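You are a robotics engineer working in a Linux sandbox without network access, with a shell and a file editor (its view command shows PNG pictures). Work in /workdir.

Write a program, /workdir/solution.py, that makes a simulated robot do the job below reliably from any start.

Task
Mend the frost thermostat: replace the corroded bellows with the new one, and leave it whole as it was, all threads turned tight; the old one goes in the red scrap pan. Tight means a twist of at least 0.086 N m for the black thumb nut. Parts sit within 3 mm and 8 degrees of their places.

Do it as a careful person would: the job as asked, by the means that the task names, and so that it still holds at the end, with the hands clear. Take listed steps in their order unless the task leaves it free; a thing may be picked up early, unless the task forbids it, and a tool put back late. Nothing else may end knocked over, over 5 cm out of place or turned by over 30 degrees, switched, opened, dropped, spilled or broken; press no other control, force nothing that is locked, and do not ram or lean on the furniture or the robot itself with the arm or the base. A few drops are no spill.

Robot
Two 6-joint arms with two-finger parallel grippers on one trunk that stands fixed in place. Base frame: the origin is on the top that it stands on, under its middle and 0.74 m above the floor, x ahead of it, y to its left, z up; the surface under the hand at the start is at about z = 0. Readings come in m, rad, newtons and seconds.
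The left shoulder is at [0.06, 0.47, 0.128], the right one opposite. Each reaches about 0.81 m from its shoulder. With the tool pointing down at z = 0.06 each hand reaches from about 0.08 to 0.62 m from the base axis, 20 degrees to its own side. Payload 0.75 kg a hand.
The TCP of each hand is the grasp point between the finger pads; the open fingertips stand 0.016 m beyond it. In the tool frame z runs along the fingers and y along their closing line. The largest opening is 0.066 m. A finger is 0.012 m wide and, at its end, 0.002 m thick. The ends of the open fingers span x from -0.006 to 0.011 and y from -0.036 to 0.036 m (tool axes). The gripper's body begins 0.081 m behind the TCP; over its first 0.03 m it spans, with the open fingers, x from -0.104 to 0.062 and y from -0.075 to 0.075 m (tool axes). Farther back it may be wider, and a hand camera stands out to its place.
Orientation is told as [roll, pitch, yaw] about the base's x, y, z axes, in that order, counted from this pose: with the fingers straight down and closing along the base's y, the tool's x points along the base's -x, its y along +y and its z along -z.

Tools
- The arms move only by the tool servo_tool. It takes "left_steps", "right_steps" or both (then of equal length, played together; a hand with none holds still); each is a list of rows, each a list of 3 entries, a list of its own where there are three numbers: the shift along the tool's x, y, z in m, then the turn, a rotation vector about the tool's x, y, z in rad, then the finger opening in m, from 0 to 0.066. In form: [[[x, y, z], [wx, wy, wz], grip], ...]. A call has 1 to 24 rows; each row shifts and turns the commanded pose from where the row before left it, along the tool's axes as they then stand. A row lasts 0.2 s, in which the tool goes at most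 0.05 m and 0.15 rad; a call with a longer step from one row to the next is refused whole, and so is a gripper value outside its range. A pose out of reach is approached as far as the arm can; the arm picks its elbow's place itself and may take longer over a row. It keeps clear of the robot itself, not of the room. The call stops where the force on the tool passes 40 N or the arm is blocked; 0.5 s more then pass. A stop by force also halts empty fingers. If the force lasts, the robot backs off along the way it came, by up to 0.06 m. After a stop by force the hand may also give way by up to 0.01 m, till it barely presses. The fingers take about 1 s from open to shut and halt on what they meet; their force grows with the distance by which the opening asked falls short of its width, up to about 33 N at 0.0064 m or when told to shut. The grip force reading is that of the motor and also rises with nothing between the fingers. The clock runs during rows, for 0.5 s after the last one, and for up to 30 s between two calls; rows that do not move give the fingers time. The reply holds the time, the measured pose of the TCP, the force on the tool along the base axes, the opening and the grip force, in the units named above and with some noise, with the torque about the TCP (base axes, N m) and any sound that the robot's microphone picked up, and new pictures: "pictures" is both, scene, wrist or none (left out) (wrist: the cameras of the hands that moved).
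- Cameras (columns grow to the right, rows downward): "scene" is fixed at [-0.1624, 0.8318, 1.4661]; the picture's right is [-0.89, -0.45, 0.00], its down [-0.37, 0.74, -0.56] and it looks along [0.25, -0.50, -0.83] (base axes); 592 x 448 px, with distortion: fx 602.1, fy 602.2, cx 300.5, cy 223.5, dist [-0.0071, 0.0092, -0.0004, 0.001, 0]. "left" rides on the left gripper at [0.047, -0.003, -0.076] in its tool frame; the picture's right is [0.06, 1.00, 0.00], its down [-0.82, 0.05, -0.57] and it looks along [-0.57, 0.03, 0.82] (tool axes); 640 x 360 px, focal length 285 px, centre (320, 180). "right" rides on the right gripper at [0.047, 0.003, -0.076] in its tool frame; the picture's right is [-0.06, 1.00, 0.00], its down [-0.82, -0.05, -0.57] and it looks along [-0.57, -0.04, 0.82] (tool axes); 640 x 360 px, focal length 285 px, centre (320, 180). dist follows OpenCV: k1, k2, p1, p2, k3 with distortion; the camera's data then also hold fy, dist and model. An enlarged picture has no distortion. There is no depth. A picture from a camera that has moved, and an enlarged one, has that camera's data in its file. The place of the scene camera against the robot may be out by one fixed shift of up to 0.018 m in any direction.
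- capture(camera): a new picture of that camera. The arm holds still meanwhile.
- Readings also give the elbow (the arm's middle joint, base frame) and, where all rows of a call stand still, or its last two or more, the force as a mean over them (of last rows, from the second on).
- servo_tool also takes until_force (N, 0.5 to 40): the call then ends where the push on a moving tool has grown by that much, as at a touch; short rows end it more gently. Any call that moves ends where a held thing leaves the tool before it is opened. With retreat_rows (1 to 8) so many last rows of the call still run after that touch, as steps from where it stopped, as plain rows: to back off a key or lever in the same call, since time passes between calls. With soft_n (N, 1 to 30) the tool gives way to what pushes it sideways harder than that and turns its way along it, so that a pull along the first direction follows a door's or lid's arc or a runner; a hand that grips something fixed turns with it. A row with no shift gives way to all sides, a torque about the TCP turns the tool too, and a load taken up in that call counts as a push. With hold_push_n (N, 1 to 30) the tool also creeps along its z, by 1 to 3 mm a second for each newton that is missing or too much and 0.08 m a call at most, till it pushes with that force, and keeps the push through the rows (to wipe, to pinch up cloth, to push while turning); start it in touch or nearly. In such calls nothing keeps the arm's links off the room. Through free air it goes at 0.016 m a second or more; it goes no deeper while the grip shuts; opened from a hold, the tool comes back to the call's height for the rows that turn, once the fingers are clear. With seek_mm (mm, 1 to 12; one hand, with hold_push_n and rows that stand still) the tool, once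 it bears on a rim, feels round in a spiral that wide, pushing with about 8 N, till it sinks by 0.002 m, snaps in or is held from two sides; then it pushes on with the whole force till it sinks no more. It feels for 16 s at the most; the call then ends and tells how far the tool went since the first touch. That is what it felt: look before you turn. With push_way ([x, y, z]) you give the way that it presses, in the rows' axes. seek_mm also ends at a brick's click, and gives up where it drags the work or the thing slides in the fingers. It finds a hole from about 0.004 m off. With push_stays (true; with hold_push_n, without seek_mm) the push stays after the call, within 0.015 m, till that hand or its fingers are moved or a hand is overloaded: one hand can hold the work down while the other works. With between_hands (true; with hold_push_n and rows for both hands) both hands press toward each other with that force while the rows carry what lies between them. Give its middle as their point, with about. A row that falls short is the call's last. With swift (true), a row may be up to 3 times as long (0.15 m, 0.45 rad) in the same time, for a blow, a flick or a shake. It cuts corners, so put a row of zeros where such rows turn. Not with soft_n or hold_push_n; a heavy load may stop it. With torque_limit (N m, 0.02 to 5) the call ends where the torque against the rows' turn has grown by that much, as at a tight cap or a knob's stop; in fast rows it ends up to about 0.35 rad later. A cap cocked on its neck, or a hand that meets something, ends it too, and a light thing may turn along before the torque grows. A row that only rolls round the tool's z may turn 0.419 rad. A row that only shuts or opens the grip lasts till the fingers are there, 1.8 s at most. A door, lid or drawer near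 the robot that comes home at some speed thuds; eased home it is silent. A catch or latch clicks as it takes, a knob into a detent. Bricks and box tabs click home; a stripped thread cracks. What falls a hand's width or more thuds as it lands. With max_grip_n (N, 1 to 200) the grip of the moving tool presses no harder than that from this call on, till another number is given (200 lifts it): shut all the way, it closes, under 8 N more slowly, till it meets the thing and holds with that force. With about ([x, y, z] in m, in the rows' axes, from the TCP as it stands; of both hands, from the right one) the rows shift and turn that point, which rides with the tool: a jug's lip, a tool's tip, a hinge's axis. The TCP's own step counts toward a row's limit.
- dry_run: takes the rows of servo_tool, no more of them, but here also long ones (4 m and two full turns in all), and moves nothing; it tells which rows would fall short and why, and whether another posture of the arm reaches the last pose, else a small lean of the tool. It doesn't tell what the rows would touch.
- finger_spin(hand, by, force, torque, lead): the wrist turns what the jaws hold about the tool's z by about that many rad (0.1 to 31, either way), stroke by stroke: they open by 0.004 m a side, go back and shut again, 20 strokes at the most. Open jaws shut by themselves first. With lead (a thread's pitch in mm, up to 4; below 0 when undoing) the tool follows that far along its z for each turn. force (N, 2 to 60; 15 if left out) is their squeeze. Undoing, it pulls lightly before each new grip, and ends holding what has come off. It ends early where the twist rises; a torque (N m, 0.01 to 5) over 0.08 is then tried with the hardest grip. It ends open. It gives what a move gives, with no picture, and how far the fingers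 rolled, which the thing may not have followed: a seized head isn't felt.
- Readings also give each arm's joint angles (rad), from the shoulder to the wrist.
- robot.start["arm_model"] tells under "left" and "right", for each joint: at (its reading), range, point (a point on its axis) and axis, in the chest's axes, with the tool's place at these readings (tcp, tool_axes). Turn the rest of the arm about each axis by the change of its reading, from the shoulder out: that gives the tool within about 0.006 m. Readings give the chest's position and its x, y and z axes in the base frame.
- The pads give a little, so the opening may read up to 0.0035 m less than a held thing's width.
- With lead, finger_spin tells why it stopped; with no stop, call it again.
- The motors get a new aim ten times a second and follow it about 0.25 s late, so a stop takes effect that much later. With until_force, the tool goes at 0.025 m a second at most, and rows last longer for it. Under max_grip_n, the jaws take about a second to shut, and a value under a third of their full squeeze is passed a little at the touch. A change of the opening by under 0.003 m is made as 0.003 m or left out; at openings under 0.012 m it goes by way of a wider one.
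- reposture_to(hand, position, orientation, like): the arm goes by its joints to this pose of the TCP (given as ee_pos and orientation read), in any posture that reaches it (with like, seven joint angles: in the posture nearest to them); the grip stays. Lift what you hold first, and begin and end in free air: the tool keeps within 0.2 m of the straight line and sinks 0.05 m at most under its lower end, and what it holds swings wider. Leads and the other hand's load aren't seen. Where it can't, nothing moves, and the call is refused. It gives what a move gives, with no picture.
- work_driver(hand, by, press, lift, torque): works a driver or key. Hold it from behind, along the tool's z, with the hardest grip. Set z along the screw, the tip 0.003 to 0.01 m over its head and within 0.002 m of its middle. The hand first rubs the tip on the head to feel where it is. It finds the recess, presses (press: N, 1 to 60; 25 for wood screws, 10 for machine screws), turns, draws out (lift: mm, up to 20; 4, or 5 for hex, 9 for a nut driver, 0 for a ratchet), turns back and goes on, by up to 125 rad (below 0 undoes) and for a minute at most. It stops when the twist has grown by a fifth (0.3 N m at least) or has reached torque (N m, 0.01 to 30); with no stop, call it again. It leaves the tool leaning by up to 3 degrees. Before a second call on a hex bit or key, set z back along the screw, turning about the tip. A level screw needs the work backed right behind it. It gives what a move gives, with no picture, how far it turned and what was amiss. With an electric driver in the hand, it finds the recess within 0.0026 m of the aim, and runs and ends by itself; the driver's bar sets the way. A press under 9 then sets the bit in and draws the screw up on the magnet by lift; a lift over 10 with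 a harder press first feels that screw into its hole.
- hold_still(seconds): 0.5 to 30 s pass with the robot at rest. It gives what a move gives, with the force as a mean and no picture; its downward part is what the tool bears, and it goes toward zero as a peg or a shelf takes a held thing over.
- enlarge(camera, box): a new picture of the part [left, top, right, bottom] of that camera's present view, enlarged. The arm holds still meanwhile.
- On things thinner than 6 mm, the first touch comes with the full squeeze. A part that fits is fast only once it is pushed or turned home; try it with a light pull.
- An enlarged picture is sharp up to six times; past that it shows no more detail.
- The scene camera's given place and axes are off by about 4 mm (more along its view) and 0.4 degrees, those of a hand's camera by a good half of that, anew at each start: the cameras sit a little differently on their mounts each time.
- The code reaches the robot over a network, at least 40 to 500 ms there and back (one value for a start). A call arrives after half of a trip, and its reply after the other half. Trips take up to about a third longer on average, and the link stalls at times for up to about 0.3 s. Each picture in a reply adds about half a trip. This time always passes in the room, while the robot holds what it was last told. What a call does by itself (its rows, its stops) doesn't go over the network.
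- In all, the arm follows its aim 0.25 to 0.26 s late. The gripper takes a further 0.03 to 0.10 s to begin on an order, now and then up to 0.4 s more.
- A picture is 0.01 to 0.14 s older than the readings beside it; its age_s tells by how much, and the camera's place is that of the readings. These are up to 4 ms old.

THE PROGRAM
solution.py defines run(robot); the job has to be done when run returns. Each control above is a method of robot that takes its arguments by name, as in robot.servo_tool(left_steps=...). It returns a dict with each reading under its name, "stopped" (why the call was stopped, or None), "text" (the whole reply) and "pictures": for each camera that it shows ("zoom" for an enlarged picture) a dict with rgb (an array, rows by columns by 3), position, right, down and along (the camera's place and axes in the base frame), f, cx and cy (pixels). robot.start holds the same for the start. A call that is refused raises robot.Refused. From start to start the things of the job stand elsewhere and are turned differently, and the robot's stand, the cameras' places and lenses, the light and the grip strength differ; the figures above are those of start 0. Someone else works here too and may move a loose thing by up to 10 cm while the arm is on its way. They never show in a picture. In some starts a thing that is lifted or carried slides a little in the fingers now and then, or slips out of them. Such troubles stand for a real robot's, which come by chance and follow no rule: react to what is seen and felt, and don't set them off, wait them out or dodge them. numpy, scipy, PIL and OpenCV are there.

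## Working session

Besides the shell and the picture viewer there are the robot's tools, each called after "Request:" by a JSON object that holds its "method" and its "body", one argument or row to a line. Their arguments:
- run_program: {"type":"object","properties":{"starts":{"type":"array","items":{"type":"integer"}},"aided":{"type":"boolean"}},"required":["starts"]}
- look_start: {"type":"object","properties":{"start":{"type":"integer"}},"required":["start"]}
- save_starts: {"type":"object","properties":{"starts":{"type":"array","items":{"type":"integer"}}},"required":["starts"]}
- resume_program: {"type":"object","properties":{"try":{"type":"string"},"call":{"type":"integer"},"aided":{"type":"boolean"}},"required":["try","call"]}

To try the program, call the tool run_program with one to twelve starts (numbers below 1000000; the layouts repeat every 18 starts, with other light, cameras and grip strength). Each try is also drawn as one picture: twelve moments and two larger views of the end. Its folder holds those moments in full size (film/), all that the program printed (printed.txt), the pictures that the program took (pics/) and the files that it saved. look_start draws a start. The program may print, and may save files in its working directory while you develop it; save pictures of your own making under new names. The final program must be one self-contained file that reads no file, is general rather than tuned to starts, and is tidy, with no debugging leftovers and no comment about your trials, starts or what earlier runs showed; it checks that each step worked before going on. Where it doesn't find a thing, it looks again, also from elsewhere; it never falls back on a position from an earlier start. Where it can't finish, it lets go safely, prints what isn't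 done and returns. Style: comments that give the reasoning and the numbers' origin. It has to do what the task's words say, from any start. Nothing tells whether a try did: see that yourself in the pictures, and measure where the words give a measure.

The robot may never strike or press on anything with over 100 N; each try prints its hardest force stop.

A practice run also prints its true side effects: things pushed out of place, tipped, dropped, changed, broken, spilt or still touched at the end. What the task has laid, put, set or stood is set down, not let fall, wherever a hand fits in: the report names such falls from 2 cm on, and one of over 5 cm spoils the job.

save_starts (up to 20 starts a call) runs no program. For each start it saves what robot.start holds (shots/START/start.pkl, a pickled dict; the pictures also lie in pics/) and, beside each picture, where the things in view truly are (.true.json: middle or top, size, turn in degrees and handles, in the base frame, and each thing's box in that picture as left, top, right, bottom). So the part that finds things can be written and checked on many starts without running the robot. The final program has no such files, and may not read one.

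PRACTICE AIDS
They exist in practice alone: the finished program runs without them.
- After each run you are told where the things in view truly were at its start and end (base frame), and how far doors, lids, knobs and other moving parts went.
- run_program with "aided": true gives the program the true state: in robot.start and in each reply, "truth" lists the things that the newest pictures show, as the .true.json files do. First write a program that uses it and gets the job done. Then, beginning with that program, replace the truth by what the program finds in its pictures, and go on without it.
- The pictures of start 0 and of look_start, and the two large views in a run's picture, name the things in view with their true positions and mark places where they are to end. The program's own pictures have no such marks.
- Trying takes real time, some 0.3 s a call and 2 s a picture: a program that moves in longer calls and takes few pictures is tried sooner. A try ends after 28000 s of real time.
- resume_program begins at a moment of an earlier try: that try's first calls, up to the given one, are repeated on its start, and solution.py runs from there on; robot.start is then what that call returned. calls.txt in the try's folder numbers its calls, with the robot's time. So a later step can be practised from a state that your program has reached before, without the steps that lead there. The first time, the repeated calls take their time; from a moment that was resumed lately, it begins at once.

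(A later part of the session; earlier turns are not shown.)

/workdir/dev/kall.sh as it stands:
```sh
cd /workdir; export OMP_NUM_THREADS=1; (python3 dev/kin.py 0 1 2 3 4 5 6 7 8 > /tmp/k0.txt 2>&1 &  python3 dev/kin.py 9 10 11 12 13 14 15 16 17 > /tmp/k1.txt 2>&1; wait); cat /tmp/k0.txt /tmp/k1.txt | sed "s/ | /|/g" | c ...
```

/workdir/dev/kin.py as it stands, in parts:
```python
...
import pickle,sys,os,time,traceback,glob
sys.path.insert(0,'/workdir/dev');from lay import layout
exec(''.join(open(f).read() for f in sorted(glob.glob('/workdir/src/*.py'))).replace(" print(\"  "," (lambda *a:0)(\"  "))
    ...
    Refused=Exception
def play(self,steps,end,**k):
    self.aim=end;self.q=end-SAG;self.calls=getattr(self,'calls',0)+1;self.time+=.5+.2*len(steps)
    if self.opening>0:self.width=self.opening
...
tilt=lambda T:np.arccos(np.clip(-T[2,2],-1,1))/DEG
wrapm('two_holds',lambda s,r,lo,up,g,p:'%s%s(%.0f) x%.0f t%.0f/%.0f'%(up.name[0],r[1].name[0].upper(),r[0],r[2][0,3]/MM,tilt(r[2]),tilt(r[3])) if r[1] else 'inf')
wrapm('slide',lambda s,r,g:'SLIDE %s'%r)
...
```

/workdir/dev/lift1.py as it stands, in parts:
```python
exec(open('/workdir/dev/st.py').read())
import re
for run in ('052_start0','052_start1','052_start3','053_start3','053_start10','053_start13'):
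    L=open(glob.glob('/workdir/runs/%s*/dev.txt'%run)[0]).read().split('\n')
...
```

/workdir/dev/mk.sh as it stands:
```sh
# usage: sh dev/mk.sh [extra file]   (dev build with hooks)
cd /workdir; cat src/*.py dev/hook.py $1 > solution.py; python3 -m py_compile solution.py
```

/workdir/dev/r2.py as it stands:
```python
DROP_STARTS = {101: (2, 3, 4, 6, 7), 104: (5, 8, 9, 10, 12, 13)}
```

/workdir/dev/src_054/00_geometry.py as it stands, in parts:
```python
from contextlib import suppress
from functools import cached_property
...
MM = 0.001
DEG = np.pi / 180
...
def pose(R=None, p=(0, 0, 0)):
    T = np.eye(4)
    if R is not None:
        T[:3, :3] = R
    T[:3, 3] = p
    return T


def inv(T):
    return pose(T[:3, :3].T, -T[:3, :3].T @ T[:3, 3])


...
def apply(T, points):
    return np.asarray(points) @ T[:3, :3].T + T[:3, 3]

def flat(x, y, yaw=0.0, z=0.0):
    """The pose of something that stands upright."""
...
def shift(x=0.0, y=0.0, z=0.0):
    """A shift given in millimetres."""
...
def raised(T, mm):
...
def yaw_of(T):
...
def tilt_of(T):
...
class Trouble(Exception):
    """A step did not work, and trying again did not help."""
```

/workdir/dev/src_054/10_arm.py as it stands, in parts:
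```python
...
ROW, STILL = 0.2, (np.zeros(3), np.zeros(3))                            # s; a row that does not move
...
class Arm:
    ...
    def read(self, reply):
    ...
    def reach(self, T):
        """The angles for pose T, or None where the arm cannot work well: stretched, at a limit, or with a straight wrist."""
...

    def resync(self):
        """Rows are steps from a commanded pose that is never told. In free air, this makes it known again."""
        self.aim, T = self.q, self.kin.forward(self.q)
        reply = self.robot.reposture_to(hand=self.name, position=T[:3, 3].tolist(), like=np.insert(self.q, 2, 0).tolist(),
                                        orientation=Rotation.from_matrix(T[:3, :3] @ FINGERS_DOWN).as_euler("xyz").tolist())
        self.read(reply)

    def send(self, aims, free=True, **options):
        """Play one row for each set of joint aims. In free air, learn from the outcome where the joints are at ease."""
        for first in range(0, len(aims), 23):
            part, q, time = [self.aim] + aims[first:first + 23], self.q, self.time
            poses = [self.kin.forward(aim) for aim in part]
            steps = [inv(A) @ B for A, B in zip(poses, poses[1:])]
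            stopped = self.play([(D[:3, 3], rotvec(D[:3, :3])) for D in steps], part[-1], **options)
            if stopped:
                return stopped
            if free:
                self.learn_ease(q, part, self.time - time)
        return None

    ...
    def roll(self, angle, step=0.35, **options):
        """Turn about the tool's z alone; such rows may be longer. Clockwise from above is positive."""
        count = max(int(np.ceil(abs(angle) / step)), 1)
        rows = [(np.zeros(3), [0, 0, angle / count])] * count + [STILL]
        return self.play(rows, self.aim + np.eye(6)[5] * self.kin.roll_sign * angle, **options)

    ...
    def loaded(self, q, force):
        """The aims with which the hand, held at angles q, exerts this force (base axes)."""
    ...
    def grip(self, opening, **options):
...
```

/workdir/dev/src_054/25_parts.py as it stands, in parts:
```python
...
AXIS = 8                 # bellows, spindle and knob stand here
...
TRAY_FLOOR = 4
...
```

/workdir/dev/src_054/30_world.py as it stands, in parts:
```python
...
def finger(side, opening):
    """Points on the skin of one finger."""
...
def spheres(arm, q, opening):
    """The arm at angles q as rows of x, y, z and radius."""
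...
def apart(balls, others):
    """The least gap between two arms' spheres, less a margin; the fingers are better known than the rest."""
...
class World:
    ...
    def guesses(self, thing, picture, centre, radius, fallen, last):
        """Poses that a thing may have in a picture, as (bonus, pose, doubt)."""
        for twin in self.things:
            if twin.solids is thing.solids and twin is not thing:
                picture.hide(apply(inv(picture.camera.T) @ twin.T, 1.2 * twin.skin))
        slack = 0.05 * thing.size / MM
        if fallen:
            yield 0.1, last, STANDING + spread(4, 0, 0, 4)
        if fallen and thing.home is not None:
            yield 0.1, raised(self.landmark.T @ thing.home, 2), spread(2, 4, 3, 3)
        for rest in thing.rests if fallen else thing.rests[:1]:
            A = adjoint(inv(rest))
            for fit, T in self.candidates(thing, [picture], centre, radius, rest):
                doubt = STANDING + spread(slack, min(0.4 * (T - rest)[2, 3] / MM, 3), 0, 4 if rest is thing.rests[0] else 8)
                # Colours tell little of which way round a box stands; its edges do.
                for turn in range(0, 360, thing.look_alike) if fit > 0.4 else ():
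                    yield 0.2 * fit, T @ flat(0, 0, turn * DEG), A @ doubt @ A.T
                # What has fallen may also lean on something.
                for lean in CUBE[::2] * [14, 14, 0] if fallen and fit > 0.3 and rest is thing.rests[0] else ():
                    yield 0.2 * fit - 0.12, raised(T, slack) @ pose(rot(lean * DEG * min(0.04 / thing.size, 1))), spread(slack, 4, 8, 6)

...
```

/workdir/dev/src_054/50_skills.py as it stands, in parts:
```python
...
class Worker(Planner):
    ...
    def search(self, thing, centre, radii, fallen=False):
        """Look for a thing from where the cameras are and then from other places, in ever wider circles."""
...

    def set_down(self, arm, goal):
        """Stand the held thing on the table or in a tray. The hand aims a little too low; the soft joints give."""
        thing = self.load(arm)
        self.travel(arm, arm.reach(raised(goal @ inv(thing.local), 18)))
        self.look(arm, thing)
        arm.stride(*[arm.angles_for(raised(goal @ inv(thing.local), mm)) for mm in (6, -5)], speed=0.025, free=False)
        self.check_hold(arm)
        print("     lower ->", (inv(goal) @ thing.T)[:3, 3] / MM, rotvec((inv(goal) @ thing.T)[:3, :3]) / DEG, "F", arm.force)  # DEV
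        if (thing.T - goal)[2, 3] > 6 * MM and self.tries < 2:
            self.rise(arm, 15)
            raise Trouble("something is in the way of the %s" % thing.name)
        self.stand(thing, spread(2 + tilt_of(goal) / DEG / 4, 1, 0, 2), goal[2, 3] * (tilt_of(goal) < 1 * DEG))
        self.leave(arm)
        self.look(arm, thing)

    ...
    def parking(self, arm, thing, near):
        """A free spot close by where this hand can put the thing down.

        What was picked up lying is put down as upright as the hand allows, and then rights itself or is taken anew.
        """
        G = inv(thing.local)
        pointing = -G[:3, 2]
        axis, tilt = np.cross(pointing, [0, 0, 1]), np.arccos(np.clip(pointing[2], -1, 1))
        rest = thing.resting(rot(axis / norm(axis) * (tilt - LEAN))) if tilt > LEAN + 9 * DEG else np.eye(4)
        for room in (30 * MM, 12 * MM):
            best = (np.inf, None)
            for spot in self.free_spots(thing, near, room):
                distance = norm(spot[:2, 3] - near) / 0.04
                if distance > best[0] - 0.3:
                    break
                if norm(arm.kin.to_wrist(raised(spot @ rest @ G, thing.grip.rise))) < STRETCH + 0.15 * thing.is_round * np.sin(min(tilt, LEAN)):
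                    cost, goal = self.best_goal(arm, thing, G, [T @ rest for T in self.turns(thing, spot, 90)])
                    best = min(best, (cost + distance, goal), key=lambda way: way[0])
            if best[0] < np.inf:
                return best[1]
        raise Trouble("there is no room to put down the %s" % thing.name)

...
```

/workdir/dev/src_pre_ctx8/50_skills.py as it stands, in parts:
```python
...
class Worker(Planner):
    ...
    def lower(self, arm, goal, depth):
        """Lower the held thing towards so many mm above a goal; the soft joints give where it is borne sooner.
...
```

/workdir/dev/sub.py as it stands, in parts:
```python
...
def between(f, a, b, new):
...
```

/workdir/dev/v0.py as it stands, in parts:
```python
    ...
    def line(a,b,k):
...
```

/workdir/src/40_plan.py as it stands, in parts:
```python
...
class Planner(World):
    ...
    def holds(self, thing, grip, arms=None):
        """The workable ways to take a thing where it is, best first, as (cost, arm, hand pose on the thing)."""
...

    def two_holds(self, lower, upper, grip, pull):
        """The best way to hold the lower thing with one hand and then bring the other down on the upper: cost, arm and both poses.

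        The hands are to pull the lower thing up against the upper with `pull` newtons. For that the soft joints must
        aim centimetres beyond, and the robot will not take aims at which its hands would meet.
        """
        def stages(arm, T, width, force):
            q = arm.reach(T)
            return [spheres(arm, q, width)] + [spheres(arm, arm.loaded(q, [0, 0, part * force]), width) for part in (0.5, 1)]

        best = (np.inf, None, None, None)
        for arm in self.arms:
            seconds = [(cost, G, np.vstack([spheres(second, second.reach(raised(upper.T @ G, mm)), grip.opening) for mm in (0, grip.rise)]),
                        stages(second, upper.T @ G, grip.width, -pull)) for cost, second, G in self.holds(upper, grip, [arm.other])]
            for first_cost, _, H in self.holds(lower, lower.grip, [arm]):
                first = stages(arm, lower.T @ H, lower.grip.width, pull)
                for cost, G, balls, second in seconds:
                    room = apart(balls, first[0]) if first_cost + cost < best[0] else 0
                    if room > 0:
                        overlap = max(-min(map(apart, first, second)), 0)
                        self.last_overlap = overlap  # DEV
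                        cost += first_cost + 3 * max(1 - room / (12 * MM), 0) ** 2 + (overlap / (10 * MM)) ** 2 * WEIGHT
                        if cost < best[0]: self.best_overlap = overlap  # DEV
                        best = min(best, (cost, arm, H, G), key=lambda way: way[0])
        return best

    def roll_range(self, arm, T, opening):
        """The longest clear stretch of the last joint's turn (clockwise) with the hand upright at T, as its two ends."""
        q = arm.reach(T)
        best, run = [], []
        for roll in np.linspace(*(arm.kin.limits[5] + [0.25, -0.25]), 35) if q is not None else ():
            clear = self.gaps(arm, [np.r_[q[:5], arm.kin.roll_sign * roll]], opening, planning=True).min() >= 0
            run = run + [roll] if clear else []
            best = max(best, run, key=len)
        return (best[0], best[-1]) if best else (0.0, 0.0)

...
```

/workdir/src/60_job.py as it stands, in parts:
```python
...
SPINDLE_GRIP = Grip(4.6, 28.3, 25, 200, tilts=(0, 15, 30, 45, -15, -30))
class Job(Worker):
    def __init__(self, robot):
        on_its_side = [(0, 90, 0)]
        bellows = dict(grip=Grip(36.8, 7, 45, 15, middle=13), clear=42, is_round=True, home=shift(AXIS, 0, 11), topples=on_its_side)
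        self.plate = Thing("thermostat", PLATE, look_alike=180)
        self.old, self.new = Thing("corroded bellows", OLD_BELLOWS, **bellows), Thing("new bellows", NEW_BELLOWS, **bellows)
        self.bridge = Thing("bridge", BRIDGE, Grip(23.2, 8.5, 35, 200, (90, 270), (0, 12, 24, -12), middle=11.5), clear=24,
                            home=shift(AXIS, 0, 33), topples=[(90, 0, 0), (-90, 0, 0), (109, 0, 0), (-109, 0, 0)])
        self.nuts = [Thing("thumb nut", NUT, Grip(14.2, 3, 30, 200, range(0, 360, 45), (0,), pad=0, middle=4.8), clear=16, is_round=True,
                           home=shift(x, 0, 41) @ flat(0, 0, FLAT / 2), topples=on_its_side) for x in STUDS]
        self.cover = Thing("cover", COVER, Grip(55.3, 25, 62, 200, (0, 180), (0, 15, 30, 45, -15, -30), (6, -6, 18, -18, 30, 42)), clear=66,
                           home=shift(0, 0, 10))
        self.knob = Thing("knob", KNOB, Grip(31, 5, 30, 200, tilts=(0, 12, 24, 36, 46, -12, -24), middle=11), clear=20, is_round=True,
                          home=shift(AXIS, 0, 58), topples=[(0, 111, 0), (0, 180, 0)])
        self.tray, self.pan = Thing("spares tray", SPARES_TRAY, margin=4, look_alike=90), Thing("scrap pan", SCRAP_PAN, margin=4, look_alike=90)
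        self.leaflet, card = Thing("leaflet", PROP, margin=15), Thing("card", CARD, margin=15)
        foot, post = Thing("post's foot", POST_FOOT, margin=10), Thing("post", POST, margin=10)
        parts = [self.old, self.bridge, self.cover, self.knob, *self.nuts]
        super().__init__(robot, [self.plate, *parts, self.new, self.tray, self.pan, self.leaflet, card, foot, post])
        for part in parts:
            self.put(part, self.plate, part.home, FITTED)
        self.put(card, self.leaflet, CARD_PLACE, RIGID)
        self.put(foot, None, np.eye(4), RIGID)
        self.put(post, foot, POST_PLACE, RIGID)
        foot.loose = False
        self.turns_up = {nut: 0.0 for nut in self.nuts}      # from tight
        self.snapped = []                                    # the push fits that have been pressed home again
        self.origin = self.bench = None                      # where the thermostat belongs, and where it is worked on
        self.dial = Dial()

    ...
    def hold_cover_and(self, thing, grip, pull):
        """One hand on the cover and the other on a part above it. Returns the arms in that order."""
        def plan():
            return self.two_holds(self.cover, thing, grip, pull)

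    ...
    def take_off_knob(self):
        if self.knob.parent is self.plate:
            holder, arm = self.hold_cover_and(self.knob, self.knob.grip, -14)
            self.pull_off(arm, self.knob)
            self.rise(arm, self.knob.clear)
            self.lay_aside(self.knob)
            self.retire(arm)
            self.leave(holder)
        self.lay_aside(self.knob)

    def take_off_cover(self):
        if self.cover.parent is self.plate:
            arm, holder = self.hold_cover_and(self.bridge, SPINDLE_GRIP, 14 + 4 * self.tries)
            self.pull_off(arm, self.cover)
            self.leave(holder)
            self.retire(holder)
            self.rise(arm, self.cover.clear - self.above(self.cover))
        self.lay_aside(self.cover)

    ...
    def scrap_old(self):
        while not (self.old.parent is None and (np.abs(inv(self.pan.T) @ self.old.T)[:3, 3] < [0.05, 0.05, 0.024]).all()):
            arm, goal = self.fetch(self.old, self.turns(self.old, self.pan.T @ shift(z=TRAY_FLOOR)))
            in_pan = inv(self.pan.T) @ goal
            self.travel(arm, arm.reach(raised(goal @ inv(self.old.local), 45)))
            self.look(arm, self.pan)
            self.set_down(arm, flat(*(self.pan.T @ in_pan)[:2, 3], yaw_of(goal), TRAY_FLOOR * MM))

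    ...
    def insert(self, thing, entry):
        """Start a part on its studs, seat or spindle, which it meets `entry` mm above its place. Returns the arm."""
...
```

```bash
cd /workdir && python3 - <<'E'
import sys
sys.path.insert(0,'/workdir/dev'); from sub import *
sub('00','from contextlib import suppress','import re\nfrom contextlib import suppress')
between('10','    def play(','    def resync','''    def play(self, steps, aims, **options):
        """One call with these steps, which take the joints' aim through aims. Returns why it ended early, if it did."""
        # A row that only works the fingers lasts till they are there; they go first, so that they drag nothing along.
        fingers = int(self.opening != self.told_opening)
        steps, aims = [STILL] * fingers + steps, [self.aim] * (1 + fingers) + aims
        rows = [[np.asarray(move).tolist(), np.asarray(turn).tolist(), float(self.opening)] for move, turn in steps]
        reply = self.robot.servo_tool(**{self.name + "_steps": rows}, **options)
        self.read(reply)
        self.other.read(reply)
        self.heard += " ".join(line for line in reply["text"].split("\\n") if line.startswith("heard"))
        self.told_opening = self.opening
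        # A row that would lead into the robot itself is left out, and is the call's last.
        short = re.search(r"as far as the arm can: row (\\d+)", reply["text"])
        self.aim = aims[int(short[1]) - 1 if short else -1]
        # A stop makes the measured pose the commanded one, for both arms.
        for arm in (self, self.other) if reply["stopped"] else ():
            arm.aim, arm.ease_doubt = arm.q, np.full(6, (0.5 * DEG) ** 2)
        if "left the tool" in str(reply["stopped"]):
            raise Trouble("something has slipped from the %s hand" % self.name)
        return reply["stopped"] or short and "out of reach"

''')
sub('10','for D in steps], part[-1], **options)','for D in steps], part[1:], **options)')
sub('10','''        rows = [(np.zeros(3), [0, 0, angle / count])] * count + [STILL]
        return self.play(rows, self.aim + np.eye(6)[5] * self.kin.roll_sign * angle, **options)''','''        aims = list(np.linspace(self.aim, self.aim + np.eye(6)[5] * self.kin.roll_sign * angle, count + 1)[1:])
        return self.play([(np.zeros(3), [0, 0, angle / count])] * count + [STILL], aims + aims[-1:], **options)''')
between('40','    def two_holds','    def roll_range','''    def two_holds(self, lower, upper, grip, pull, spare):
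        """The best way to hold the lower thing with one hand and then bring the other down on the upper: cost, arm and both poses.

        The hands are to pull the lower thing up against the upper with `pull` newtons. For that the soft joints must
        aim centimetres beyond, and the robot takes no aims at which its hands would meet: these should keep `spare` apart.
        """
        def stages(arm, T, width, force):
            q = arm.reach(T)
            return [spheres(arm, q, width)] + [spheres(arm, arm.loaded(q, [0, 0, part * force]), width) for part in (0.3, 0.65, 1)]

        best = (np.inf, None, None, None)
        for arm in self.arms:
            seconds = [(cost, G, np.vstack([spheres(second, second.reach(raised(upper.T @ G, mm)), grip.opening) for mm in (0, grip.rise)]),
                        stages(second, upper.T @ G, grip.width, -pull)) for cost, second, G in self.holds(upper, grip, [arm.other])]
            for first_cost, _, H in self.holds(lower, lower.grip, [arm]):
                first = stages(arm, lower.T @ H, lower.grip.width, pull)
                for cost, G, coming, second in seconds:
                    room = apart(coming, first[0]) if first_cost + cost < best[0] else 0
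                    if room > 0:
                        lack = max(spare - min(map(apart, first, second)), 0)
                        cost += first_cost + 3 * max(1 - room / (12 * MM), 0) ** 2 + (lack / (10 * MM)) ** 2
                        best = min(best, (cost, arm, H, G), key=lambda way: way[0])
        return best

''')
sub('60','self.two_holds(self.cover, thing, grip, pull)','self.two_holds(self.cover, thing, grip, pull, 5 * MM * min(self.tries, 3))')
sub('60','self.hold_cover_and(self.bridge, SPINDLE_GRIP, 14 + 4 * self.tries)','self.hold_cover_and(self.bridge, SPINDLE_GRIP, 18)')
sub('60','self.knob.grip, -14)','self.knob.grip, -18)')
# orientation kept where the picture cannot tell
sub('30','''                    yield 0.2 * fit, T @ flat(0, 0, turn * DEG), A @ doubt @ A.T
''','''                    turned = T @ flat(0, 0, turn * DEG)
                    # Where they do not either, it is likeliest to have turned least.
                    yield 0.2 * fit + 0.01 * fallen * np.cos(yaw_of(inv(last) @ turned)), turned, A @ doubt @ A.T
''')
sub('60','''clear=24,
                            home=shift(AXIS, 0, 33)''','''clear=24,
                            look_alike=180, home=shift(AXIS, 0, 33)''')
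sub('60','''clear=66,
                           home=shift(0, 0, 10))''','''clear=66,
                           look_alike=180, home=shift(0, 0, 10))''')
sub('50','def set_down(self, arm, goal):','def set_down(self, arm, goal, floor=0.0):')
sub('50','goal[2, 3] * (tilt_of(goal) < 1 * DEG))','floor)')
sub('60','yaw_of(goal), TRAY_FLOOR * MM))','yaw_of(goal), TRAY_FLOOR * MM), TRAY_FLOOR * MM)')
sub('50','''        for room in (30 * MM, 12 * MM):
            best''','''        tips = apply(rest @ G, np.vstack([finger(side, thing.grip.opening) for side in (-1, 1)]))
        rest = raised(rest, max(1 - tips[:, 2].min() / MM, 0))
        for room in (30 * MM, 12 * MM):
            best''')
E
grep -n "last" src/30_world.py | head; sed -i 's/def play(self,steps,end,\*\*k):/def play(self,steps,end,**k):\n    end=end[-1]/; s/lambda s,r,lo,up,g,p:/lambda s,r,lo,up,g,p,sp:/' dev/kin.py; sh dev/kall.sh
```

```text
191:    def guesses(self, thing, picture, centre, radius, fallen, last):
198:            yield 0.1, last, STANDING + spread(4, 0, 0, 4)
209:                    yield 0.2 * fit + 0.01 * fallen * np.cos(yaw_of(inv(last) @ turned)), turned, A @ doubt @ A.T
216:        before, last, trials = (thing.parent, thing.local, STANDING), thing.T, []
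218:            for bonus, T, doubt in self.guesses(thing, picture, centre, radius, fallen, last):
0 27s kR(8) x38 t30/24|PkL87|bL(8) x-14 t30/45|PcL150|nL321|PtL75|nR321|PtR75|PbR150|FcR t0|FnL t0|FbR t0|FtL t0|nL321|FtR t0|nR321|FcR t0|FkL t0
1 20s kL(7) x-26 t30/24|PkR91|bL(7) x-14 t30/45|PcL95|nR321|PtR67|nR321|PtR67|PbR114|FcR t0|FnR t12|FbR t0|FtR t0|nR321|FtR t0|nR321|FcR t0|FkR t0
2 21s kR(11) x36 t45/46|PkL87|bR(10) x36 t45/45|PcR87|nL321|PtL75|nL321|PtL153|PbL162|FcR t12|FnL t0|FbL t0|FtL t0|nL321|FtL t0|nL321|FcL t0|FkL t12
3 22s kR(7) x38 t30/24|PkL90|bR(8) x38 t30/45|PcR91|nL321|PtL75|nR321|PtR54|PbR101|FcR t0|FnL t0|FbR t0|FtL t0|nL321|FtR t0|nR321|FcL t15|FkR t12
4 22s kR(7) x38 t30/24|PkL91|bR(7) x26 t30/45|PcR181|nL321|PtL67|nL321|PtL67|PbL108|FcL t12|FnL t0|FbL t12|FtL t0|nL321|FtL t0|nL321|FcL t0|FkL t0
5 24s kL(7) x-26 t30/24|PkR90|bL(7) x-14 t30/45|PcL91|nL321|PtL81|nR321|PtR60|PbR121|FcR t0|FnL t0|FbR t0|FtL t0|nL321|FtR t0|nR321|FcR t15|FkR t12
6 27s kL(7) x38 t30/24|PkR87|bR(7) x-14 t30/45|PcR129|nR321|PtR75|nL321|PtL54|PbL106|FcL t0|FnR t12|FbL t0|FtR t0|nR321|FtL t0|nL321|FcL t0|FkR t0
7 21s kR(6) x38 t30/24|PkL87|bL(7) x-14 t30/45|PcL180|nR321|PtR91|nR321|PtR54|PbR120|FcR t0|FnR t0|FbR t0|FtR t0|nR321|FtR t0|nR321|FcR t30|FkR t12
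8 21s kL(6) x-26 t30/24|PkR90|bL(7) x-14 t30/45|PcL121|nL321|PtL76|nR321|PtR60|PbL134|FcR t12|FnL t12|FbL t12|FtL t0|nL321|FtR t0|nR321|FcL t15|FkR t12
9 26s kL(8) x38 t30/24|PkR87|bL(9) x26 t30/45|PcL121|nR321|PtR75|nL321|PtL76|PbL142|FcL t0|FnR t12|FbR t0|FtR t0|nR321|FtR t0|nR321|FcL t0|FkR t0
10 54s inf|kR(8) x38 t30/24|kR(9) x38 t30/24|inf|inf|inf|kR(8) x38 t30/24|SLIDE True|kR(8) x38 t30/24|PkL124|bR(10) x38 t30/45|PcR124|nL321|PtL106|nR321|PtR117|PbR195|FcR t0|FnL t12|FbR t0|FtL t0|nL321|FtR t0|nR321|FcR t0|FkL t0|SLIDE True
11 20s kL(7) x-26 t30/24|PkR85|bL(7) x-14 t30/45|PcL87|nR321|PtR67|nR321|PtR54|PbR124|FcR t0|FnL t12|FbR t0|FtR t0|nR321|FtR t0|nR321|FcR t0|FkR t0
12 28s kL(6) x-26 t30/24|PkR108|bL(7) x-14 t30/45|PcL129|nL321|PtL76|nR321|PtR67|PbL151|FcR t0|FnL t12|FbL t0|FtL t0|nL321|FtR t0|nR321|FcL t15|FkR t0
13 21s kR(7) x38 t30/24|PkL90|bR(8) x38 t30/45|PcR135|nR321|PtR67|nR321|PtR64|PbR117|FcR t12|FnL t12|FbR t0|FtR t0|nR321|FtR t0|nR321|FcR t0|FkR t0
14 23s kL(6) x-26 t30/24|PkR87|bL(7) x-14 t30/45|PcL87|nL321|PtL75|nL321|PtL54|PbL120|FcR t12|FnL t12|FbL t12|FtL t0|nL321|FtL t0|nL321|FcL t0|FkL t0
15 31s kL(6) x-26 t30/24|PkR87|bL(7) x-26 t30/30|PcL96|nR321|PtR75|nR321|PtR54|PbR121|FcR t0|FnL t0|FbR t0|FtR t0|nR321|FtR t0|nR321|FcR t0|FkR t0
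16 20s kL(7) x-26 t30/24|PkR91|bL(7) x-14 t30/45|PcL120|nR321|PtR75|nR321|PtR60|PbR96|FcR t0|FnL t24|FbR t0|FtR t0|nR321|FtR t0|nR321|FcR t15|FkR t0
17 31s kR(6) x-26 t30/24|PkL114|bR(7) x-26 t30/30|PcR109|nR321|PtR75|nL217|PtL81|PbR142|FcL t0|FnR t12|FbL t0|FtR t0|nR321|FtR t0|nR208|FcR t0|FkL t0
```

```bash
cd /workdir && ls runs | tail -4 && sed -n 188,235p src/30_world.py && grep -n "tips" src/50_skills.py && grep -n "short" src/10_arm.py
```

```text
055_start101
056_start1
057_start1
058_start1
    def within(self, thing, member):
        return np.eye(4) if member is thing else self.within(thing, member.parent) @ member.local

    def guesses(self, thing, picture, centre, radius, fallen, last):
        """Poses that a thing may have in a picture, as (bonus, pose, doubt)."""
        for twin in self.things:
            if twin.solids is thing.solids and twin is not thing:
                picture.hide(apply(inv(picture.camera.T) @ twin.T, 1.2 * twin.skin))
        slack = 0.05 * thing.size / MM
        if fallen:
            yield 0.1, last, STANDING + spread(4, 0, 0, 4)
        if fallen and thing.home is not None:
            yield 0.1, raised(self.landmark.T @ thing.home, 2), spread(2, 4, 3, 3)
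        for rest in thing.rests if fallen else thing.rests[:1]:
            A = adjoint(inv(rest))
            for fit, T in self.candidates(thing, [picture], centre, radius, rest):
                doubt = STANDING + spread(slack, min(0.4 * (T - rest)[2, 3] / MM, 3), 0, 4 if rest is thing.rests[0] else 8)
                # Colours tell little of which way round a box stands; its edges do.
                for turn in range(0, 360, thing.look_alike) if fit > 0.4 else ():
                    turned = T @ flat(0, 0, turn * DEG)
                    # Where they do not either, it is likeliest to have turned least.
                    yield 0.2 * fit + 0.01 * fallen * np.cos(yaw_of(inv(last) @ turned)), turned, A @ doubt @ A.T
                # What has fallen may also lean on something.
                for lean in CUBE[::2] * [14, 14, 0] if fallen and fit > 0.3 and rest is thing.rests[0] else ():
                    yield 0.2 * fit - 0.12, raised(T, slack) @ pose(rot(lean * DEG * min(0.04 / thing.size, 1))), spread(slack, 4, 8, 6)

    def locate(self, thing, pictures, centre, radius, fallen=False, enlarge=False):
        """Search the pictures for a thing within radius of centre. An enlarged picture can bear out a weak find."""
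        before, last, trials = (thing.parent, thing.local, STANDING), thing.T, []
        for picture in pictures:
            for bonus, T, doubt in self.guesses(thing, picture, centre, radius, fallen, last):
                self.put(thing, None, T, doubt)
                trials.append((self.observe(picture, self.family(thing), need=2)[-1], bonus, T, doubt, picture))
        share, _, T, doubt, picture = max(trials, key=lambda trial: trial[0] + trial[1], default=(0,) * 5)
        if share > (0.55 if enlarge else 0.72):
            self.put(thing, None, T, doubt + adjoint(inv(pose(T[:3, :3]))) @ spread(25, 0, 0, 4) @ adjoint(inv(pose(T[:3, :3]))).T)
            found = self.observe(picture, self.family(thing), 0.5)[-1] > (0.5 if enlarge else 0.6)
            if found and enlarge:
                self.loosen(thing, doubt)
                found = self.observe(self.picture(picture.camera, apply(thing.T, thing.skin)), self.family(thing), 0.68)[-1] > 0.68
            if found:
                return True
        self.put(thing, *before)
        return False
225:        tips = apply(rest @ G, np.vstack([finger(side, thing.grip.opening) for side in (-1, 1)]))
226:        rest = raised(rest, max(1 - tips[:, 2].min() / MM, 0))
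133:        short = re.search(r"as far as the arm can: row (\d+)", reply["text"])
134:        self.aim = aims[int(short[1]) - 1 if short else -1]
140:        return reply["stopped"] or short and "out of reach"
```

```bash
cd /workdir && cat src/20_vision.py src/45_dial.py
```

```text
# ---------------------------------------------------------------- shapes and how they look

# Each colour as the cameras mostly show it, and how far its three tones (see below) stray with the light.
COLOURS = dict(table=((82, 98, 68), (0.6, 0.09, 0.14)), black=((50, 46, 42), (0.4, 0.09, 0.12)),
               grey=((78, 73, 70), (0.35, 0.09, 0.12)), white=((205, 195, 175), (0.27, 0.11, 0.14)),
               red=((180, 42, 32), (0.6, 0.5, 0.4)), green=((45, 130, 52), (0.6, 0.35, 0.2)),
               brass=((195, 145, 48), (0.45, 0.2, 0.25)), rust=((85, 64, 42), (0.4, 0.16, 0.16)),
               printed=((225, 218, 205), (0.25, 0.11, 0.14)))
NAMES = list(COLOURS)
TABLE, GREEN, PRINTED = NAMES.index("table"), NAMES.index("green"), NAMES.index("printed")
DULL = len(NAMES)        # mirrors its surroundings or hardly shows: it hides things but gives no edges


def tone(rgb):
    """Brightness and two hues, on a log scale so that shade only shifts the first."""
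    r, g, b = np.moveaxis(np.log(np.asarray(rgb, np.float32) + 20), -1, 0)
    return np.stack([(r + g + b) / 3, 1.6 * (r - g), b - (r + g) / 2], -1)


TONES = np.vstack([tone([rgb for rgb, _ in COLOURS.values()]), np.zeros(3)])


class Solid:
    """An upright box or cylinder between two corners (given in mm)."""

    def __init__(self, is_round, colour, low, high):
        self.is_round, self.colour = is_round, NAMES.index(colour) if colour else DULL
        self.low, self.high = np.array(low) * MM, np.array(high) * MM
        self.middle, self.half = (self.low + self.high) / 2, (self.high - self.low) / 2

    def hit(self, eye, rays):
        """How far along each ray it is met (inf if never), and on which face."""
        a, b = (self.low - eye) / rays, (self.high - eye) / rays
        near, far = np.minimum(a, b), np.maximum(a, b)
        if self.is_round:
            c = eye[:2] - self.middle[:2]
            A, B = (rays[:, :2] ** 2).sum(1), rays[:, :2] @ c
            root = np.sqrt(np.maximum(B * B - A * (c @ c - self.half[0] ** 2), 0))
            near[:, :2], far[:, :2] = ((-B - root) / A)[:, None], ((-B + root) / A)[:, None]
        depth = near.max(1)
        return np.where((depth < far.min(1)) & (depth > 0), depth, np.inf), near.argmax(1)

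    def outline(self, eye, step):
        """Points along every line that may show as an edge, each with the line's direction."""
        lines, parts = [], []
        if self.is_round:
            radius, to_eye = self.half[0], eye[:2] - self.middle[:2]
            turns = np.linspace(0, 2 * np.pi, max(10, int(2 * np.pi * radius / step)), endpoint=False)
            ring = np.c_[np.cos(turns), np.sin(turns), 0 * turns]
            for z in (1, -1) if self.half[2] > 0.2 * MM else (1,):
                parts.append(np.c_[self.middle + (ring + [0, 0, z]) * self.half, np.cross([0, 0, 1], ring)])
            if norm(to_eye) > radius:
                for turn in np.arctan2(to_eye[1], to_eye[0]) + np.array([1, -1]) * np.arccos(radius / norm(to_eye)):
                    lines.append(([np.cos(turn), np.sin(turn), 0], 2))
        else:
            lines = [(np.roll([0, u, v], axis), axis) for axis in range(3) for u in (-1, 1) for v in (-1, 1)]
        for centre, axis in lines:
            count, along = int(2 * self.half[axis] / step), np.eye(3)[axis]
            spread = (2 * np.arange(count)[:, None] + 1) / max(count, 1) - 1
            parts.append(np.c_[self.middle + (centre + spread * along) * self.half, np.tile(along, (count, 1))])
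        return np.vstack(parts)

    def distance(self, points):
        out = np.abs(points - self.middle)
        if self.is_round:
            out = np.stack([np.hypot(out[..., 0], out[..., 1]), out[..., 2]], -1) - self.half[1:]
        else:
            out = out - self.half
        return np.linalg.norm(np.maximum(out, 0), axis=-1) + np.minimum(out.max(-1), 0)


def box(colour, x0, x1, y0, y1, z0, z1):
    return Solid(False, colour, (x0, y0, z0), (x1, y1, z1))


def disc(colour, radius, z0, z1, x=0.0, y=0.0):
    return Solid(True, colour, (x - radius, y - radius, z0), (x + radius, y + radius, z1))


def cast(shapes, rays):
    """Depth, colour and face number of what rays from the origin meet among (solids, pose) pairs."""
    depth, colour, face = np.full(len(rays), np.inf), np.zeros(len(rays), int), np.full(len(rays), -1)
    length = (rays ** 2).sum(1)
    for i, (solids, T) in enumerate(shapes):
        eye, turned = inv(T)[:3, 3], rays @ T[:3, :3] + 1e-12
        for k, solid in enumerate(solids):
            way = solid.middle - eye
            near = np.flatnonzero((turned @ way) ** 2 >= (way @ way - solid.half @ solid.half) * length)
            if len(near):
                here, side = solid.hit(eye, turned[near])
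                nearer = here < depth[near]
                near = near[nearer]
                depth[near], colour[near], face[near] = here[nearer], solid.colour, 4 * (100 * i + k) + side[nearer]
    return depth, colour, face


def twisted(T, twist):
    """A pose after a small shift and turn along its own axes."""
    return T @ pose(rot(twist[3:]), twist[:3])


class Picture:
    def __init__(self, data):
        rgb, self.f = data["rgb"], data["f"]
        self.centre = np.array([data["cx"], data["cy"]]) - 0.5       # pixel 0 covers 0 to 1
        if "dist" in data:
            K = np.array([[self.f, 0, self.centre[0]], [0, self.f, self.centre[1]], [0, 0, 1]])
            rgb = cv2.undistort(rgb, K, np.asarray(data["dist"], float))
        self.rgb, self.size = rgb, np.array(rgb.shape[1::-1])
        self.tone = tone(cv2.GaussianBlur(rgb.astype(np.float32), (0, 0), 0.6))
        self.hidden = np.zeros(rgb.shape[:2], np.uint8)
        axes = np.c_[data["right"], data["down"], data["along"]]
        self.told = pose(Rotation.from_matrix(axes).as_matrix(), data["position"])

    def pixels(self, points):
        return points[..., :2] / np.maximum(points[..., 2:], 1e-3) * self.f + self.centre

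    def rays(self, pixels):
        return np.c_[(pixels - self.centre) / self.f, np.ones(len(pixels))]

    def hide(self, points):
        """Leave out what lies behind the hull of these points (camera axes)."""
        cv2.fillConvexPoly(self.hidden, cv2.convexHull(self.pixels(points).clip(-5000, 5000).astype(np.int32)), 1)

    def shows(self, pixels):
        u, v = np.moveaxis(np.clip(pixels, 0, self.size - 1).astype(int), -1, 0)
        return ((pixels > 3) & (pixels < self.size - 4)).all(-1) & (self.hidden[v, u] == 0)

    @cached_property
    def likeness(self):
        """For each pixel and colour, 0 to 1: how well they agree. The green top shows the camera's colour cast."""
        tones = self.tone[self.hidden == 0]
        top = tones[(np.abs(tones - TONES[TABLE]) < [0.6, 0.18, 0.2]).all(1)]
        cast_off = (np.median(top, 0) - TONES[TABLE]) * [0.5, 1, 1] if len(top) > 5000 else 0
        layers = [1 / (1 + (((self.tone - cast_off - middle) / spread) ** 2).sum(-1) ** 2 / 25)
                  for middle, (_, spread) in zip(TONES, COLOURS.values())]
        # Unlike a white wall, printed paper has strokes on it.
        kernel = np.ones((17, 17))
        paper = cv2.morphologyEx(layers[PRINTED], cv2.MORPH_CLOSE, kernel) * (self.hidden == 0)
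        strokes = (cv2.morphologyEx(self.tone[..., 0], cv2.MORPH_BLACKHAT, kernel) > 0.2) * (paper > 0.5)
        layers[PRINTED] = paper * np.minimum(cv2.blur(np.float32(strokes), (41, 41)) / 0.08, 1)
        return np.float32(layers + [0 * layers[0]]) * (self.hidden == 0)

    def edges(self, shapes, index):
        """The visible edge points of one shape: place on it, pixel, normal, and the step in tone to expect."""
        solids, T = shapes[index]
        eye = inv(T)[:3, 3]
        step = 3.5 * norm(eye) / self.f
        found = [(k, solid.outline(eye, step)[:0 if solid.colour == DULL else None]) for k, solid in enumerate(solids)]
        lines = np.vstack([points for _, points in found])
        owner = 100 * index + np.concatenate([np.full(len(points), k) for k, points in found])
        seen = apply(T, lines[:, :3])
        at = self.pixels(seen)
        along = (self.pixels(apply(T, lines[:, :3] + 1e-4 * lines[:, 3:])) - at) / 1e-4
        length = np.linalg.norm(along, axis=1)
        keep = (seen[:, 2] > 0.02) & self.shows(at) & (length * seen[:, 2] > 0.3 * self.f)
        points, at, owner, seen = lines[keep, :3], at[keep], owner[keep], seen[keep]
        normal = along[keep, ::-1] * [-1, 1] / length[keep, None]
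        depth, colour, face = (a.reshape(4, -1) for a in cast(
            shapes, self.rays(np.vstack([at + k * normal for k in (-0.1, 0.1, -1.8, 1.8)]))))
        keep = ((depth[:2].min(0) > seen[:, 2] - 0.8 * MM) & (face[0] != face[1]) & (face[:2] // 4 == owner).any(0)
                & (colour[:2] == colour[2:]).all(0))
        # Where a mirroring face borders on a coloured one, the edge shows but its step is unknown.
        contrast = (TONES[colour[1]] - TONES[colour[0]]) * (colour[:2] != DULL).all(0)[:, None]
        return points[keep], at[keep], normal[keep], contrast[keep]

    def profiles(self, at, normal, contrast, reach):
        """How strongly the expected step shows across each edge, at every half pixel up to reach."""
        steps = np.arange(-reach - 1, reach + 1.1, 0.5)
        line = at[:, None] + normal[:, None] * steps[:, None]
        tones = 0
        for k in (-1.2, 0, 1.2):
            grid = (line + k * (normal[:, ::-1] * [1, -1])[:, None]).astype(np.float32)
            tones = tones + cv2.remap(self.tone, grid, None, cv2.INTER_LINEAR, borderMode=cv2.BORDER_REPLICATE) / 3
        change, size = tones[:, 4:] - tones[:, :-4], np.linalg.norm(contrast, axis=1)[:, None]
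        # Shade and gloss can turn a step in brightness round; the step in hue remains.
        signed = np.maximum(*(np.einsum("nsc,nc->ns", change, way / np.maximum(np.linalg.norm(way, axis=1), 0.3)[:, None])
                              for way in (contrast, contrast * [0, 1, 1])))
        return steps[2:-2], np.maximum(np.where(size > 0.2, signed, 0.4 * np.linalg.norm(change, axis=2)), 0)

    def slopes(self, T, points, normal):
        """How many pixels each edge moves along its normal for a twist of the shape."""
        seen = apply(T, points)
        across = np.c_[normal, -(normal * seen[:, :2]).sum(1) / seen[:, 2]] * self.f / seen[:, 2:] @ T[:3, :3]
        return np.c_[across, np.cross(points, across)]


def best_on_grid(J, doubt, steps, strength):
    """Try all values of the three twists that move the edges most, so that no near-by edge misleads the fit."""
    root = np.linalg.cholesky(doubt)
    power, ways = np.linalg.eigh(root.T @ J.T @ J @ root / len(J))
    ranges = [np.linspace(-3.2, 3.2, 2 * min(int(2.2 * np.sqrt(max(p, 0))), 13) + 1) for p in power[-3:]]
    grid = np.stack(np.meshgrid(*[r if len(r) > 1 else [0.0] for r in ranges]), -1).reshape(-1, 3)
    twists = grid @ (root @ ways[:, -3:]).T
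    some = np.arange(0, len(J), 1 + len(J) // 200)
    value = cv2.blur(cv2.dilate(strength[some], np.ones((1, 3))), (3, 1))
    index = np.clip((twists @ J[some].T - steps[0]) * 2 + 0.5, 0, len(steps) - 1).astype(int)
    return twists[np.argmax(value[np.arange(len(some)), index].mean(1) - 0.002 * (grid ** 2).sum(1))]


def agreement(normals, found, unseen):
    """The share of the edges that were found, in the direction where it is worst; it is `unseen` where there are none.

    Something that has slid along its length still matches with its long sides; this does not let it pass.
    """
    everything = normals.T @ normals + 4 * np.eye(2)
    return float(np.linalg.eigvals(np.linalg.solve(everything, normals.T * found @ normals + 4 * unseen * np.eye(2))).real.min())


def track(picture, shapes, count, doubt, unseen):
    """Fit the first count shapes to the picture; the others only hide them.

    Returns their twists, the information that the picture gives on these, and how well each
    shape and then all of them together agree with the picture.
    """
    twist, prior, reach = np.zeros(6 * count), np.linalg.inv(doubt), None
    for _ in range(3):
        now = [(solids, twisted(T, twist[6 * i:6 * i + 6]) if i < count else T) for i, (solids, T) in enumerate(shapes)]
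        found = [picture.edges(now, i) for i in range(count)]
        owner = np.concatenate([np.full(len(edges[0]), i) for i, edges in enumerate(found)])
        if len(owner) < 8:
            return 0 * twist, 0 * doubt, np.full(count + 1, unseen)
        J = block_diag(*[picture.slopes(now[i][1], found[i][0], found[i][2]) for i in range(count)])
        first = reach is None
        reach = int(np.clip(2 + 4 * np.sqrt((J @ doubt * J).sum(1).mean()), 3, 40)) if first else max(2, min(reach // 2, 5))
        _, at, normal, contrast = (np.vstack(column) for column in zip(*found))
        steps, step = picture.profiles(at, normal, contrast, reach)
        strength = step ** 2 / (step ** 2 + 0.1 ** 2) * np.sqrt(np.minimum(step / 0.6, 1))
        change = best_on_grid(J, doubt, steps, strength.astype(np.float32)) if first and reach > 4 else 0 * twist
        left, middle, right = step[:, :-2], step[:, 1:-1], step[:, 2:]
        places = steps[1:-1] + np.clip(0.25 * (left - right) / np.minimum(left - 2 * middle + right, -1e-9), -0.25, 0.25)
        strength = strength[:, 1:-1] * ((middle >= left) & (middle > right))
        rows, sure = np.arange(len(J)), np.linalg.norm(contrast, axis=1) > 0.2
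        for width in np.geomspace(min(0.6 * reach, 2.5), 0.8, 4):
            likely = strength * np.exp(-0.5 * ((places - (J @ change)[:, None]) / width) ** 2)
            best = likely.argmax(1)
            weight = likely[rows, best] / (likely[rows, best] + 0.1)
            weighted = J.T * weight * np.where(sure, 1, 0.3) / (2 * width) ** 2    # neighbours share their errors
            information = weighted @ J
            change = np.linalg.solve(information + prior, weighted @ places[rows, best] - prior @ twist)
        twist = twist + change
    picture.last = found, places[rows, best] - J @ change, weight * np.where(sure, 1, 0.3), J  # DEV
    sets = [sure & (owner == i) for i in range(count)] + [sure]
    return twist, information, np.array([agreement(normal[chosen], weight[chosen] > 0.45, unseen) for chosen in sets])


def surface(shapes, xy, side=1):
    """The height (-1 where there is none) and the colour of the shapes' top at these places; with side -1, their depth from below."""
    eye = pose(rot([np.pi * (side > 0), 0, 0]), (0, 0, 100.0 * side))       # from this far the rays are all but parallel
    rays = apply(inv(eye), np.c_[xy.reshape(-1, 2), np.zeros(xy.size // 2)])
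    depth, colour, _ = cast([(solids, inv(eye) @ T) for solids, T in shapes], rays / rays[:, 2:])
    return np.where(np.isfinite(depth), 100.0 - depth, -1).reshape(xy.shape[:-1]), colour.reshape(xy.shape[:-1])


def pattern(shapes, size):
    """Points on top of the shapes with their colours, and a ring round them at the heights of their underside and top."""
    grid = np.arange(-8.5, 9) * size / 14
    xy = np.stack(np.meshgrid(grid, grid), -1)
    shapes = [([solid for solid in solids if solid.colour != DULL], T) for solids, T in shapes]
    (top, colour), (minus_bottom, _) = surface(shapes, xy), surface(shapes, xy, -1)
    rim, minus_foot = cv2.dilate(top, np.ones((3, 3))), cv2.dilate(minus_bottom, np.ones((3, 3)))
    inside, ring = top > -1, (top == -1) & (rim > -1)
    return np.c_[xy[inside], top[inside]], colour[inside], np.c_[xy[ring], -minus_foot[ring]], np.c_[xy[ring], rim[ring]]


def vote(views, shapes, size, centre, radius, ground, turns, allowed):
    """Search round centre for where the colours in (picture, camera pose) views fit the shapes, at so many turns.

    They rest on the table or on top of the ground shapes.
    Returns the best few as (fit, pose); each plain view adds about 0.8 to the fit.
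    """
    top, colour, low_ring, high_ring = pattern(shapes, size)
    main = np.bincount(colour).argmax()
    share = 1 / np.sqrt(np.bincount(colour)[colour])      # a small patch of another colour tells much
    normal = np.r_[-np.linalg.lstsq(top[:, :2] - top[:, :2].mean(0), top[:, 2], rcond=None)[0], 1]
    normal, maps = normal / norm(normal), []
    for picture, _ in views:
        like, visible = picture.likeness, picture.hidden == 0
        maps.append((np.pad(like - like[TABLE] - 0.15 * visible, ((0, 0), (1, 1), (1, 1))),
                     np.pad(np.maximum(like[TABLE], like[GREEN] * (main != GREEN)) - like[main] - 0.4 * visible, 1)))

    def on_ground(places):
        return np.c_[places, np.maximum(surface(ground, places[:, :2])[0], 0)]

    def placed(places, points):
        x, y, yaw, z = places.T[..., None]
        return np.stack([x + np.cos(yaw) * points[:, 0] - np.sin(yaw) * points[:, 1],
                         y + np.sin(yaw) * points[:, 0] + np.cos(yaw) * points[:, 1], z + points[:, 2]], -1)

    def lookup(picture, C, points):
        u, v = np.moveaxis(np.clip(picture.pixels(apply(inv(C), points)) + 1.5, 0, picture.size + 1).astype(int), -1, 0)
        return v, u

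    def fit(places, some=slice(None)):
        places = on_ground(places)
        tops, *rings = (placed(places, points[some]) for points in (top, low_ring, high_ring))
        middle, tip = np.moveaxis(placed(places, top.mean(0) + [0 * normal, normal]), 1, 0)
        total = 0
        for (picture, C), (inside, around) in zip(views, maps):
            # Seen edge on, a face would fit into any sliver of its colour.
            squarely = ((tip - middle) * (C[:3, 3] - middle)).sum(1) / np.linalg.norm(C[:3, 3] - middle, axis=1)
            total += np.clip(squarely / 0.6, 0, 1) * (inside[(colour[some], *lookup(picture, C, tops))] @ share[some] / share[some].sum()
                                                      + 0.6 * np.maximum(*(around[lookup(picture, C, ring)] for ring in rings)).mean(1))
        return total

    def grid(reach, step, angles):
        line = np.arange(-np.floor(reach / step), np.floor(reach / step) + 1) * step
        return np.stack(np.meshgrid(line, line, np.unique(angles)), -1).reshape(-1, 3)

    step, turn = min(size / 7, 0.03), 2 * np.pi / turns
    places = grid(radius, step, np.arange(turns) * turn) + np.r_[centre, 0]
    places = places[(np.hypot(*(places[:, :2] - centre).T) < radius) & allowed(places)]
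    scores = np.concatenate([fit(part, slice(0, None, 3)) for part in np.array_split(places, 1 + len(places) // 4000)])
    results = []
    for _ in range(5):
        best = places[scores.argmax()]
        scores[(np.hypot(*(places - best)[:, :2].T) < 0.3 * size) & (np.abs(wrap(places[:, 2] - best[2], np.pi / 2)) < 25 * DEG)] = -np.inf
        for fine in (3, 8):
            near = best + grid(2.01 / fine * step, step / fine, np.arange(-2, 3) * turn / fine * (turns > 1))
            near_scores = fit(near)
            best = near[np.argmax(near_scores - 0.01 * np.hypot(*(near - best)[:, :2].T) / size)]
        results.append((near_scores.max(), flat(*on_ground(best[None])[0])))
    return sorted(results, key=lambda result: -result[0])


# ---------------------------------------------------------------- the knob's setting

class Dial:
    """The figures on the knob's skirt, unrolled to a row for each radius and a column for each degree.

    The knob fits on any way round and turns a little in each grip; the figures tell how far it has turned.
    """

    SKIRT = np.array([[(radius * np.cos(turn), radius * np.sin(turn), 2.2) for turn in np.arange(360) * DEG]
                      for radius in np.linspace(16.5, 21, 10)]) * MM

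    def __init__(self):
        self.total, self.weight = np.zeros((2, *self.SKIRT.shape[:2]))
        self.reach = 29      # degrees; under half the figures' spacing, as long as the knob has not been lost

    def unroll(self, picture, knob, things):
        """How much lighter than its surroundings each point of the skirt is, and how many pixels a mm shows there."""
        C = inv(picture.camera.T)
        seen = apply(C @ knob.T, self.SKIRT)
        at = picture.pixels(seen)
        depth = cast([(thing.solids, C @ thing.T) for thing in things], picture.rays(at.reshape(-1, 2)))[0].reshape(at.shape[:2])
        visible = minimum_filter(picture.shows(at) & (depth > seen[..., 2] - 1 * MM) & (seen[..., 2] > 0), (3, 9), mode=("nearest", "wrap"))
        light = cv2.remap(picture.tone[..., 0], np.float32(at), None, cv2.INTER_LINEAR)
        return white_tophat(light, (1, 29), mode="wrap"), visible * picture.f * MM / np.linalg.norm(seen, axis=-1)

    def learn(self, *view):
        marks, sharpness = self.unroll(*view)
        self.total, self.weight = self.total + marks * sharpness ** 3, self.weight + sharpness ** 3

    def read(self, *view):
        """By what angle the knob is turned from how it was thought to be; 0 if the picture does not tell."""
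        marks, sharpness = self.unroll(*view)
        known, turns, fits = self.total / (self.weight + 1e-9), np.arange(-self.reach, self.reach), []
        for turn in turns:
            both = (sharpness > 1) & (np.roll(self.weight, turn, 1) > 0)
            a, b = marks[both], np.roll(known, turn, 1)[both]
            # Few points can agree by chance, and a small turn is likelier than a large one.
            fits.append(np.corrcoef(a, b)[0, 1] * len(a) / (len(a) + 100) - 0.06 * min(abs(turn) / 40, 1) if len(a) > 300 else 0)
        print("   dial", turns[np.argmax(fits)], "%.2f" % max(fits), "%.2f" % max(f for f, t in zip(fits, turns) if abs(wrap(t - turns[np.argmax(fits)], 360)) > 15), int((sharpness > 1).sum()))  # DEV
        return turns[np.argmax(fits)] * DEG if max(fits) > 0.45 else 0.0
```

```bash
cd /workdir && python3 - <<'E'
import sys
sys.path.insert(0,'/workdir/dev'); from sub import *
sub('30','0.2 * fit + 0.01 * fallen * np.cos(yaw_of(inv(last) @ turned)), turned','0.2 * fit + (0.01 * np.cos(yaw_of(inv(last) @ turned)) if fallen else 0), turned')
E
echo 'DROP_STARTS = {119: (3, 4, 6, 7), 122: (10, 12, 13)}' > dev/r2.py; cat dev/r2.py dev/drop.py > /tmp/x.py; sh dev/mk.sh /tmp/x.py; cp -r src dev/src_059
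```

```text
(no output)
```

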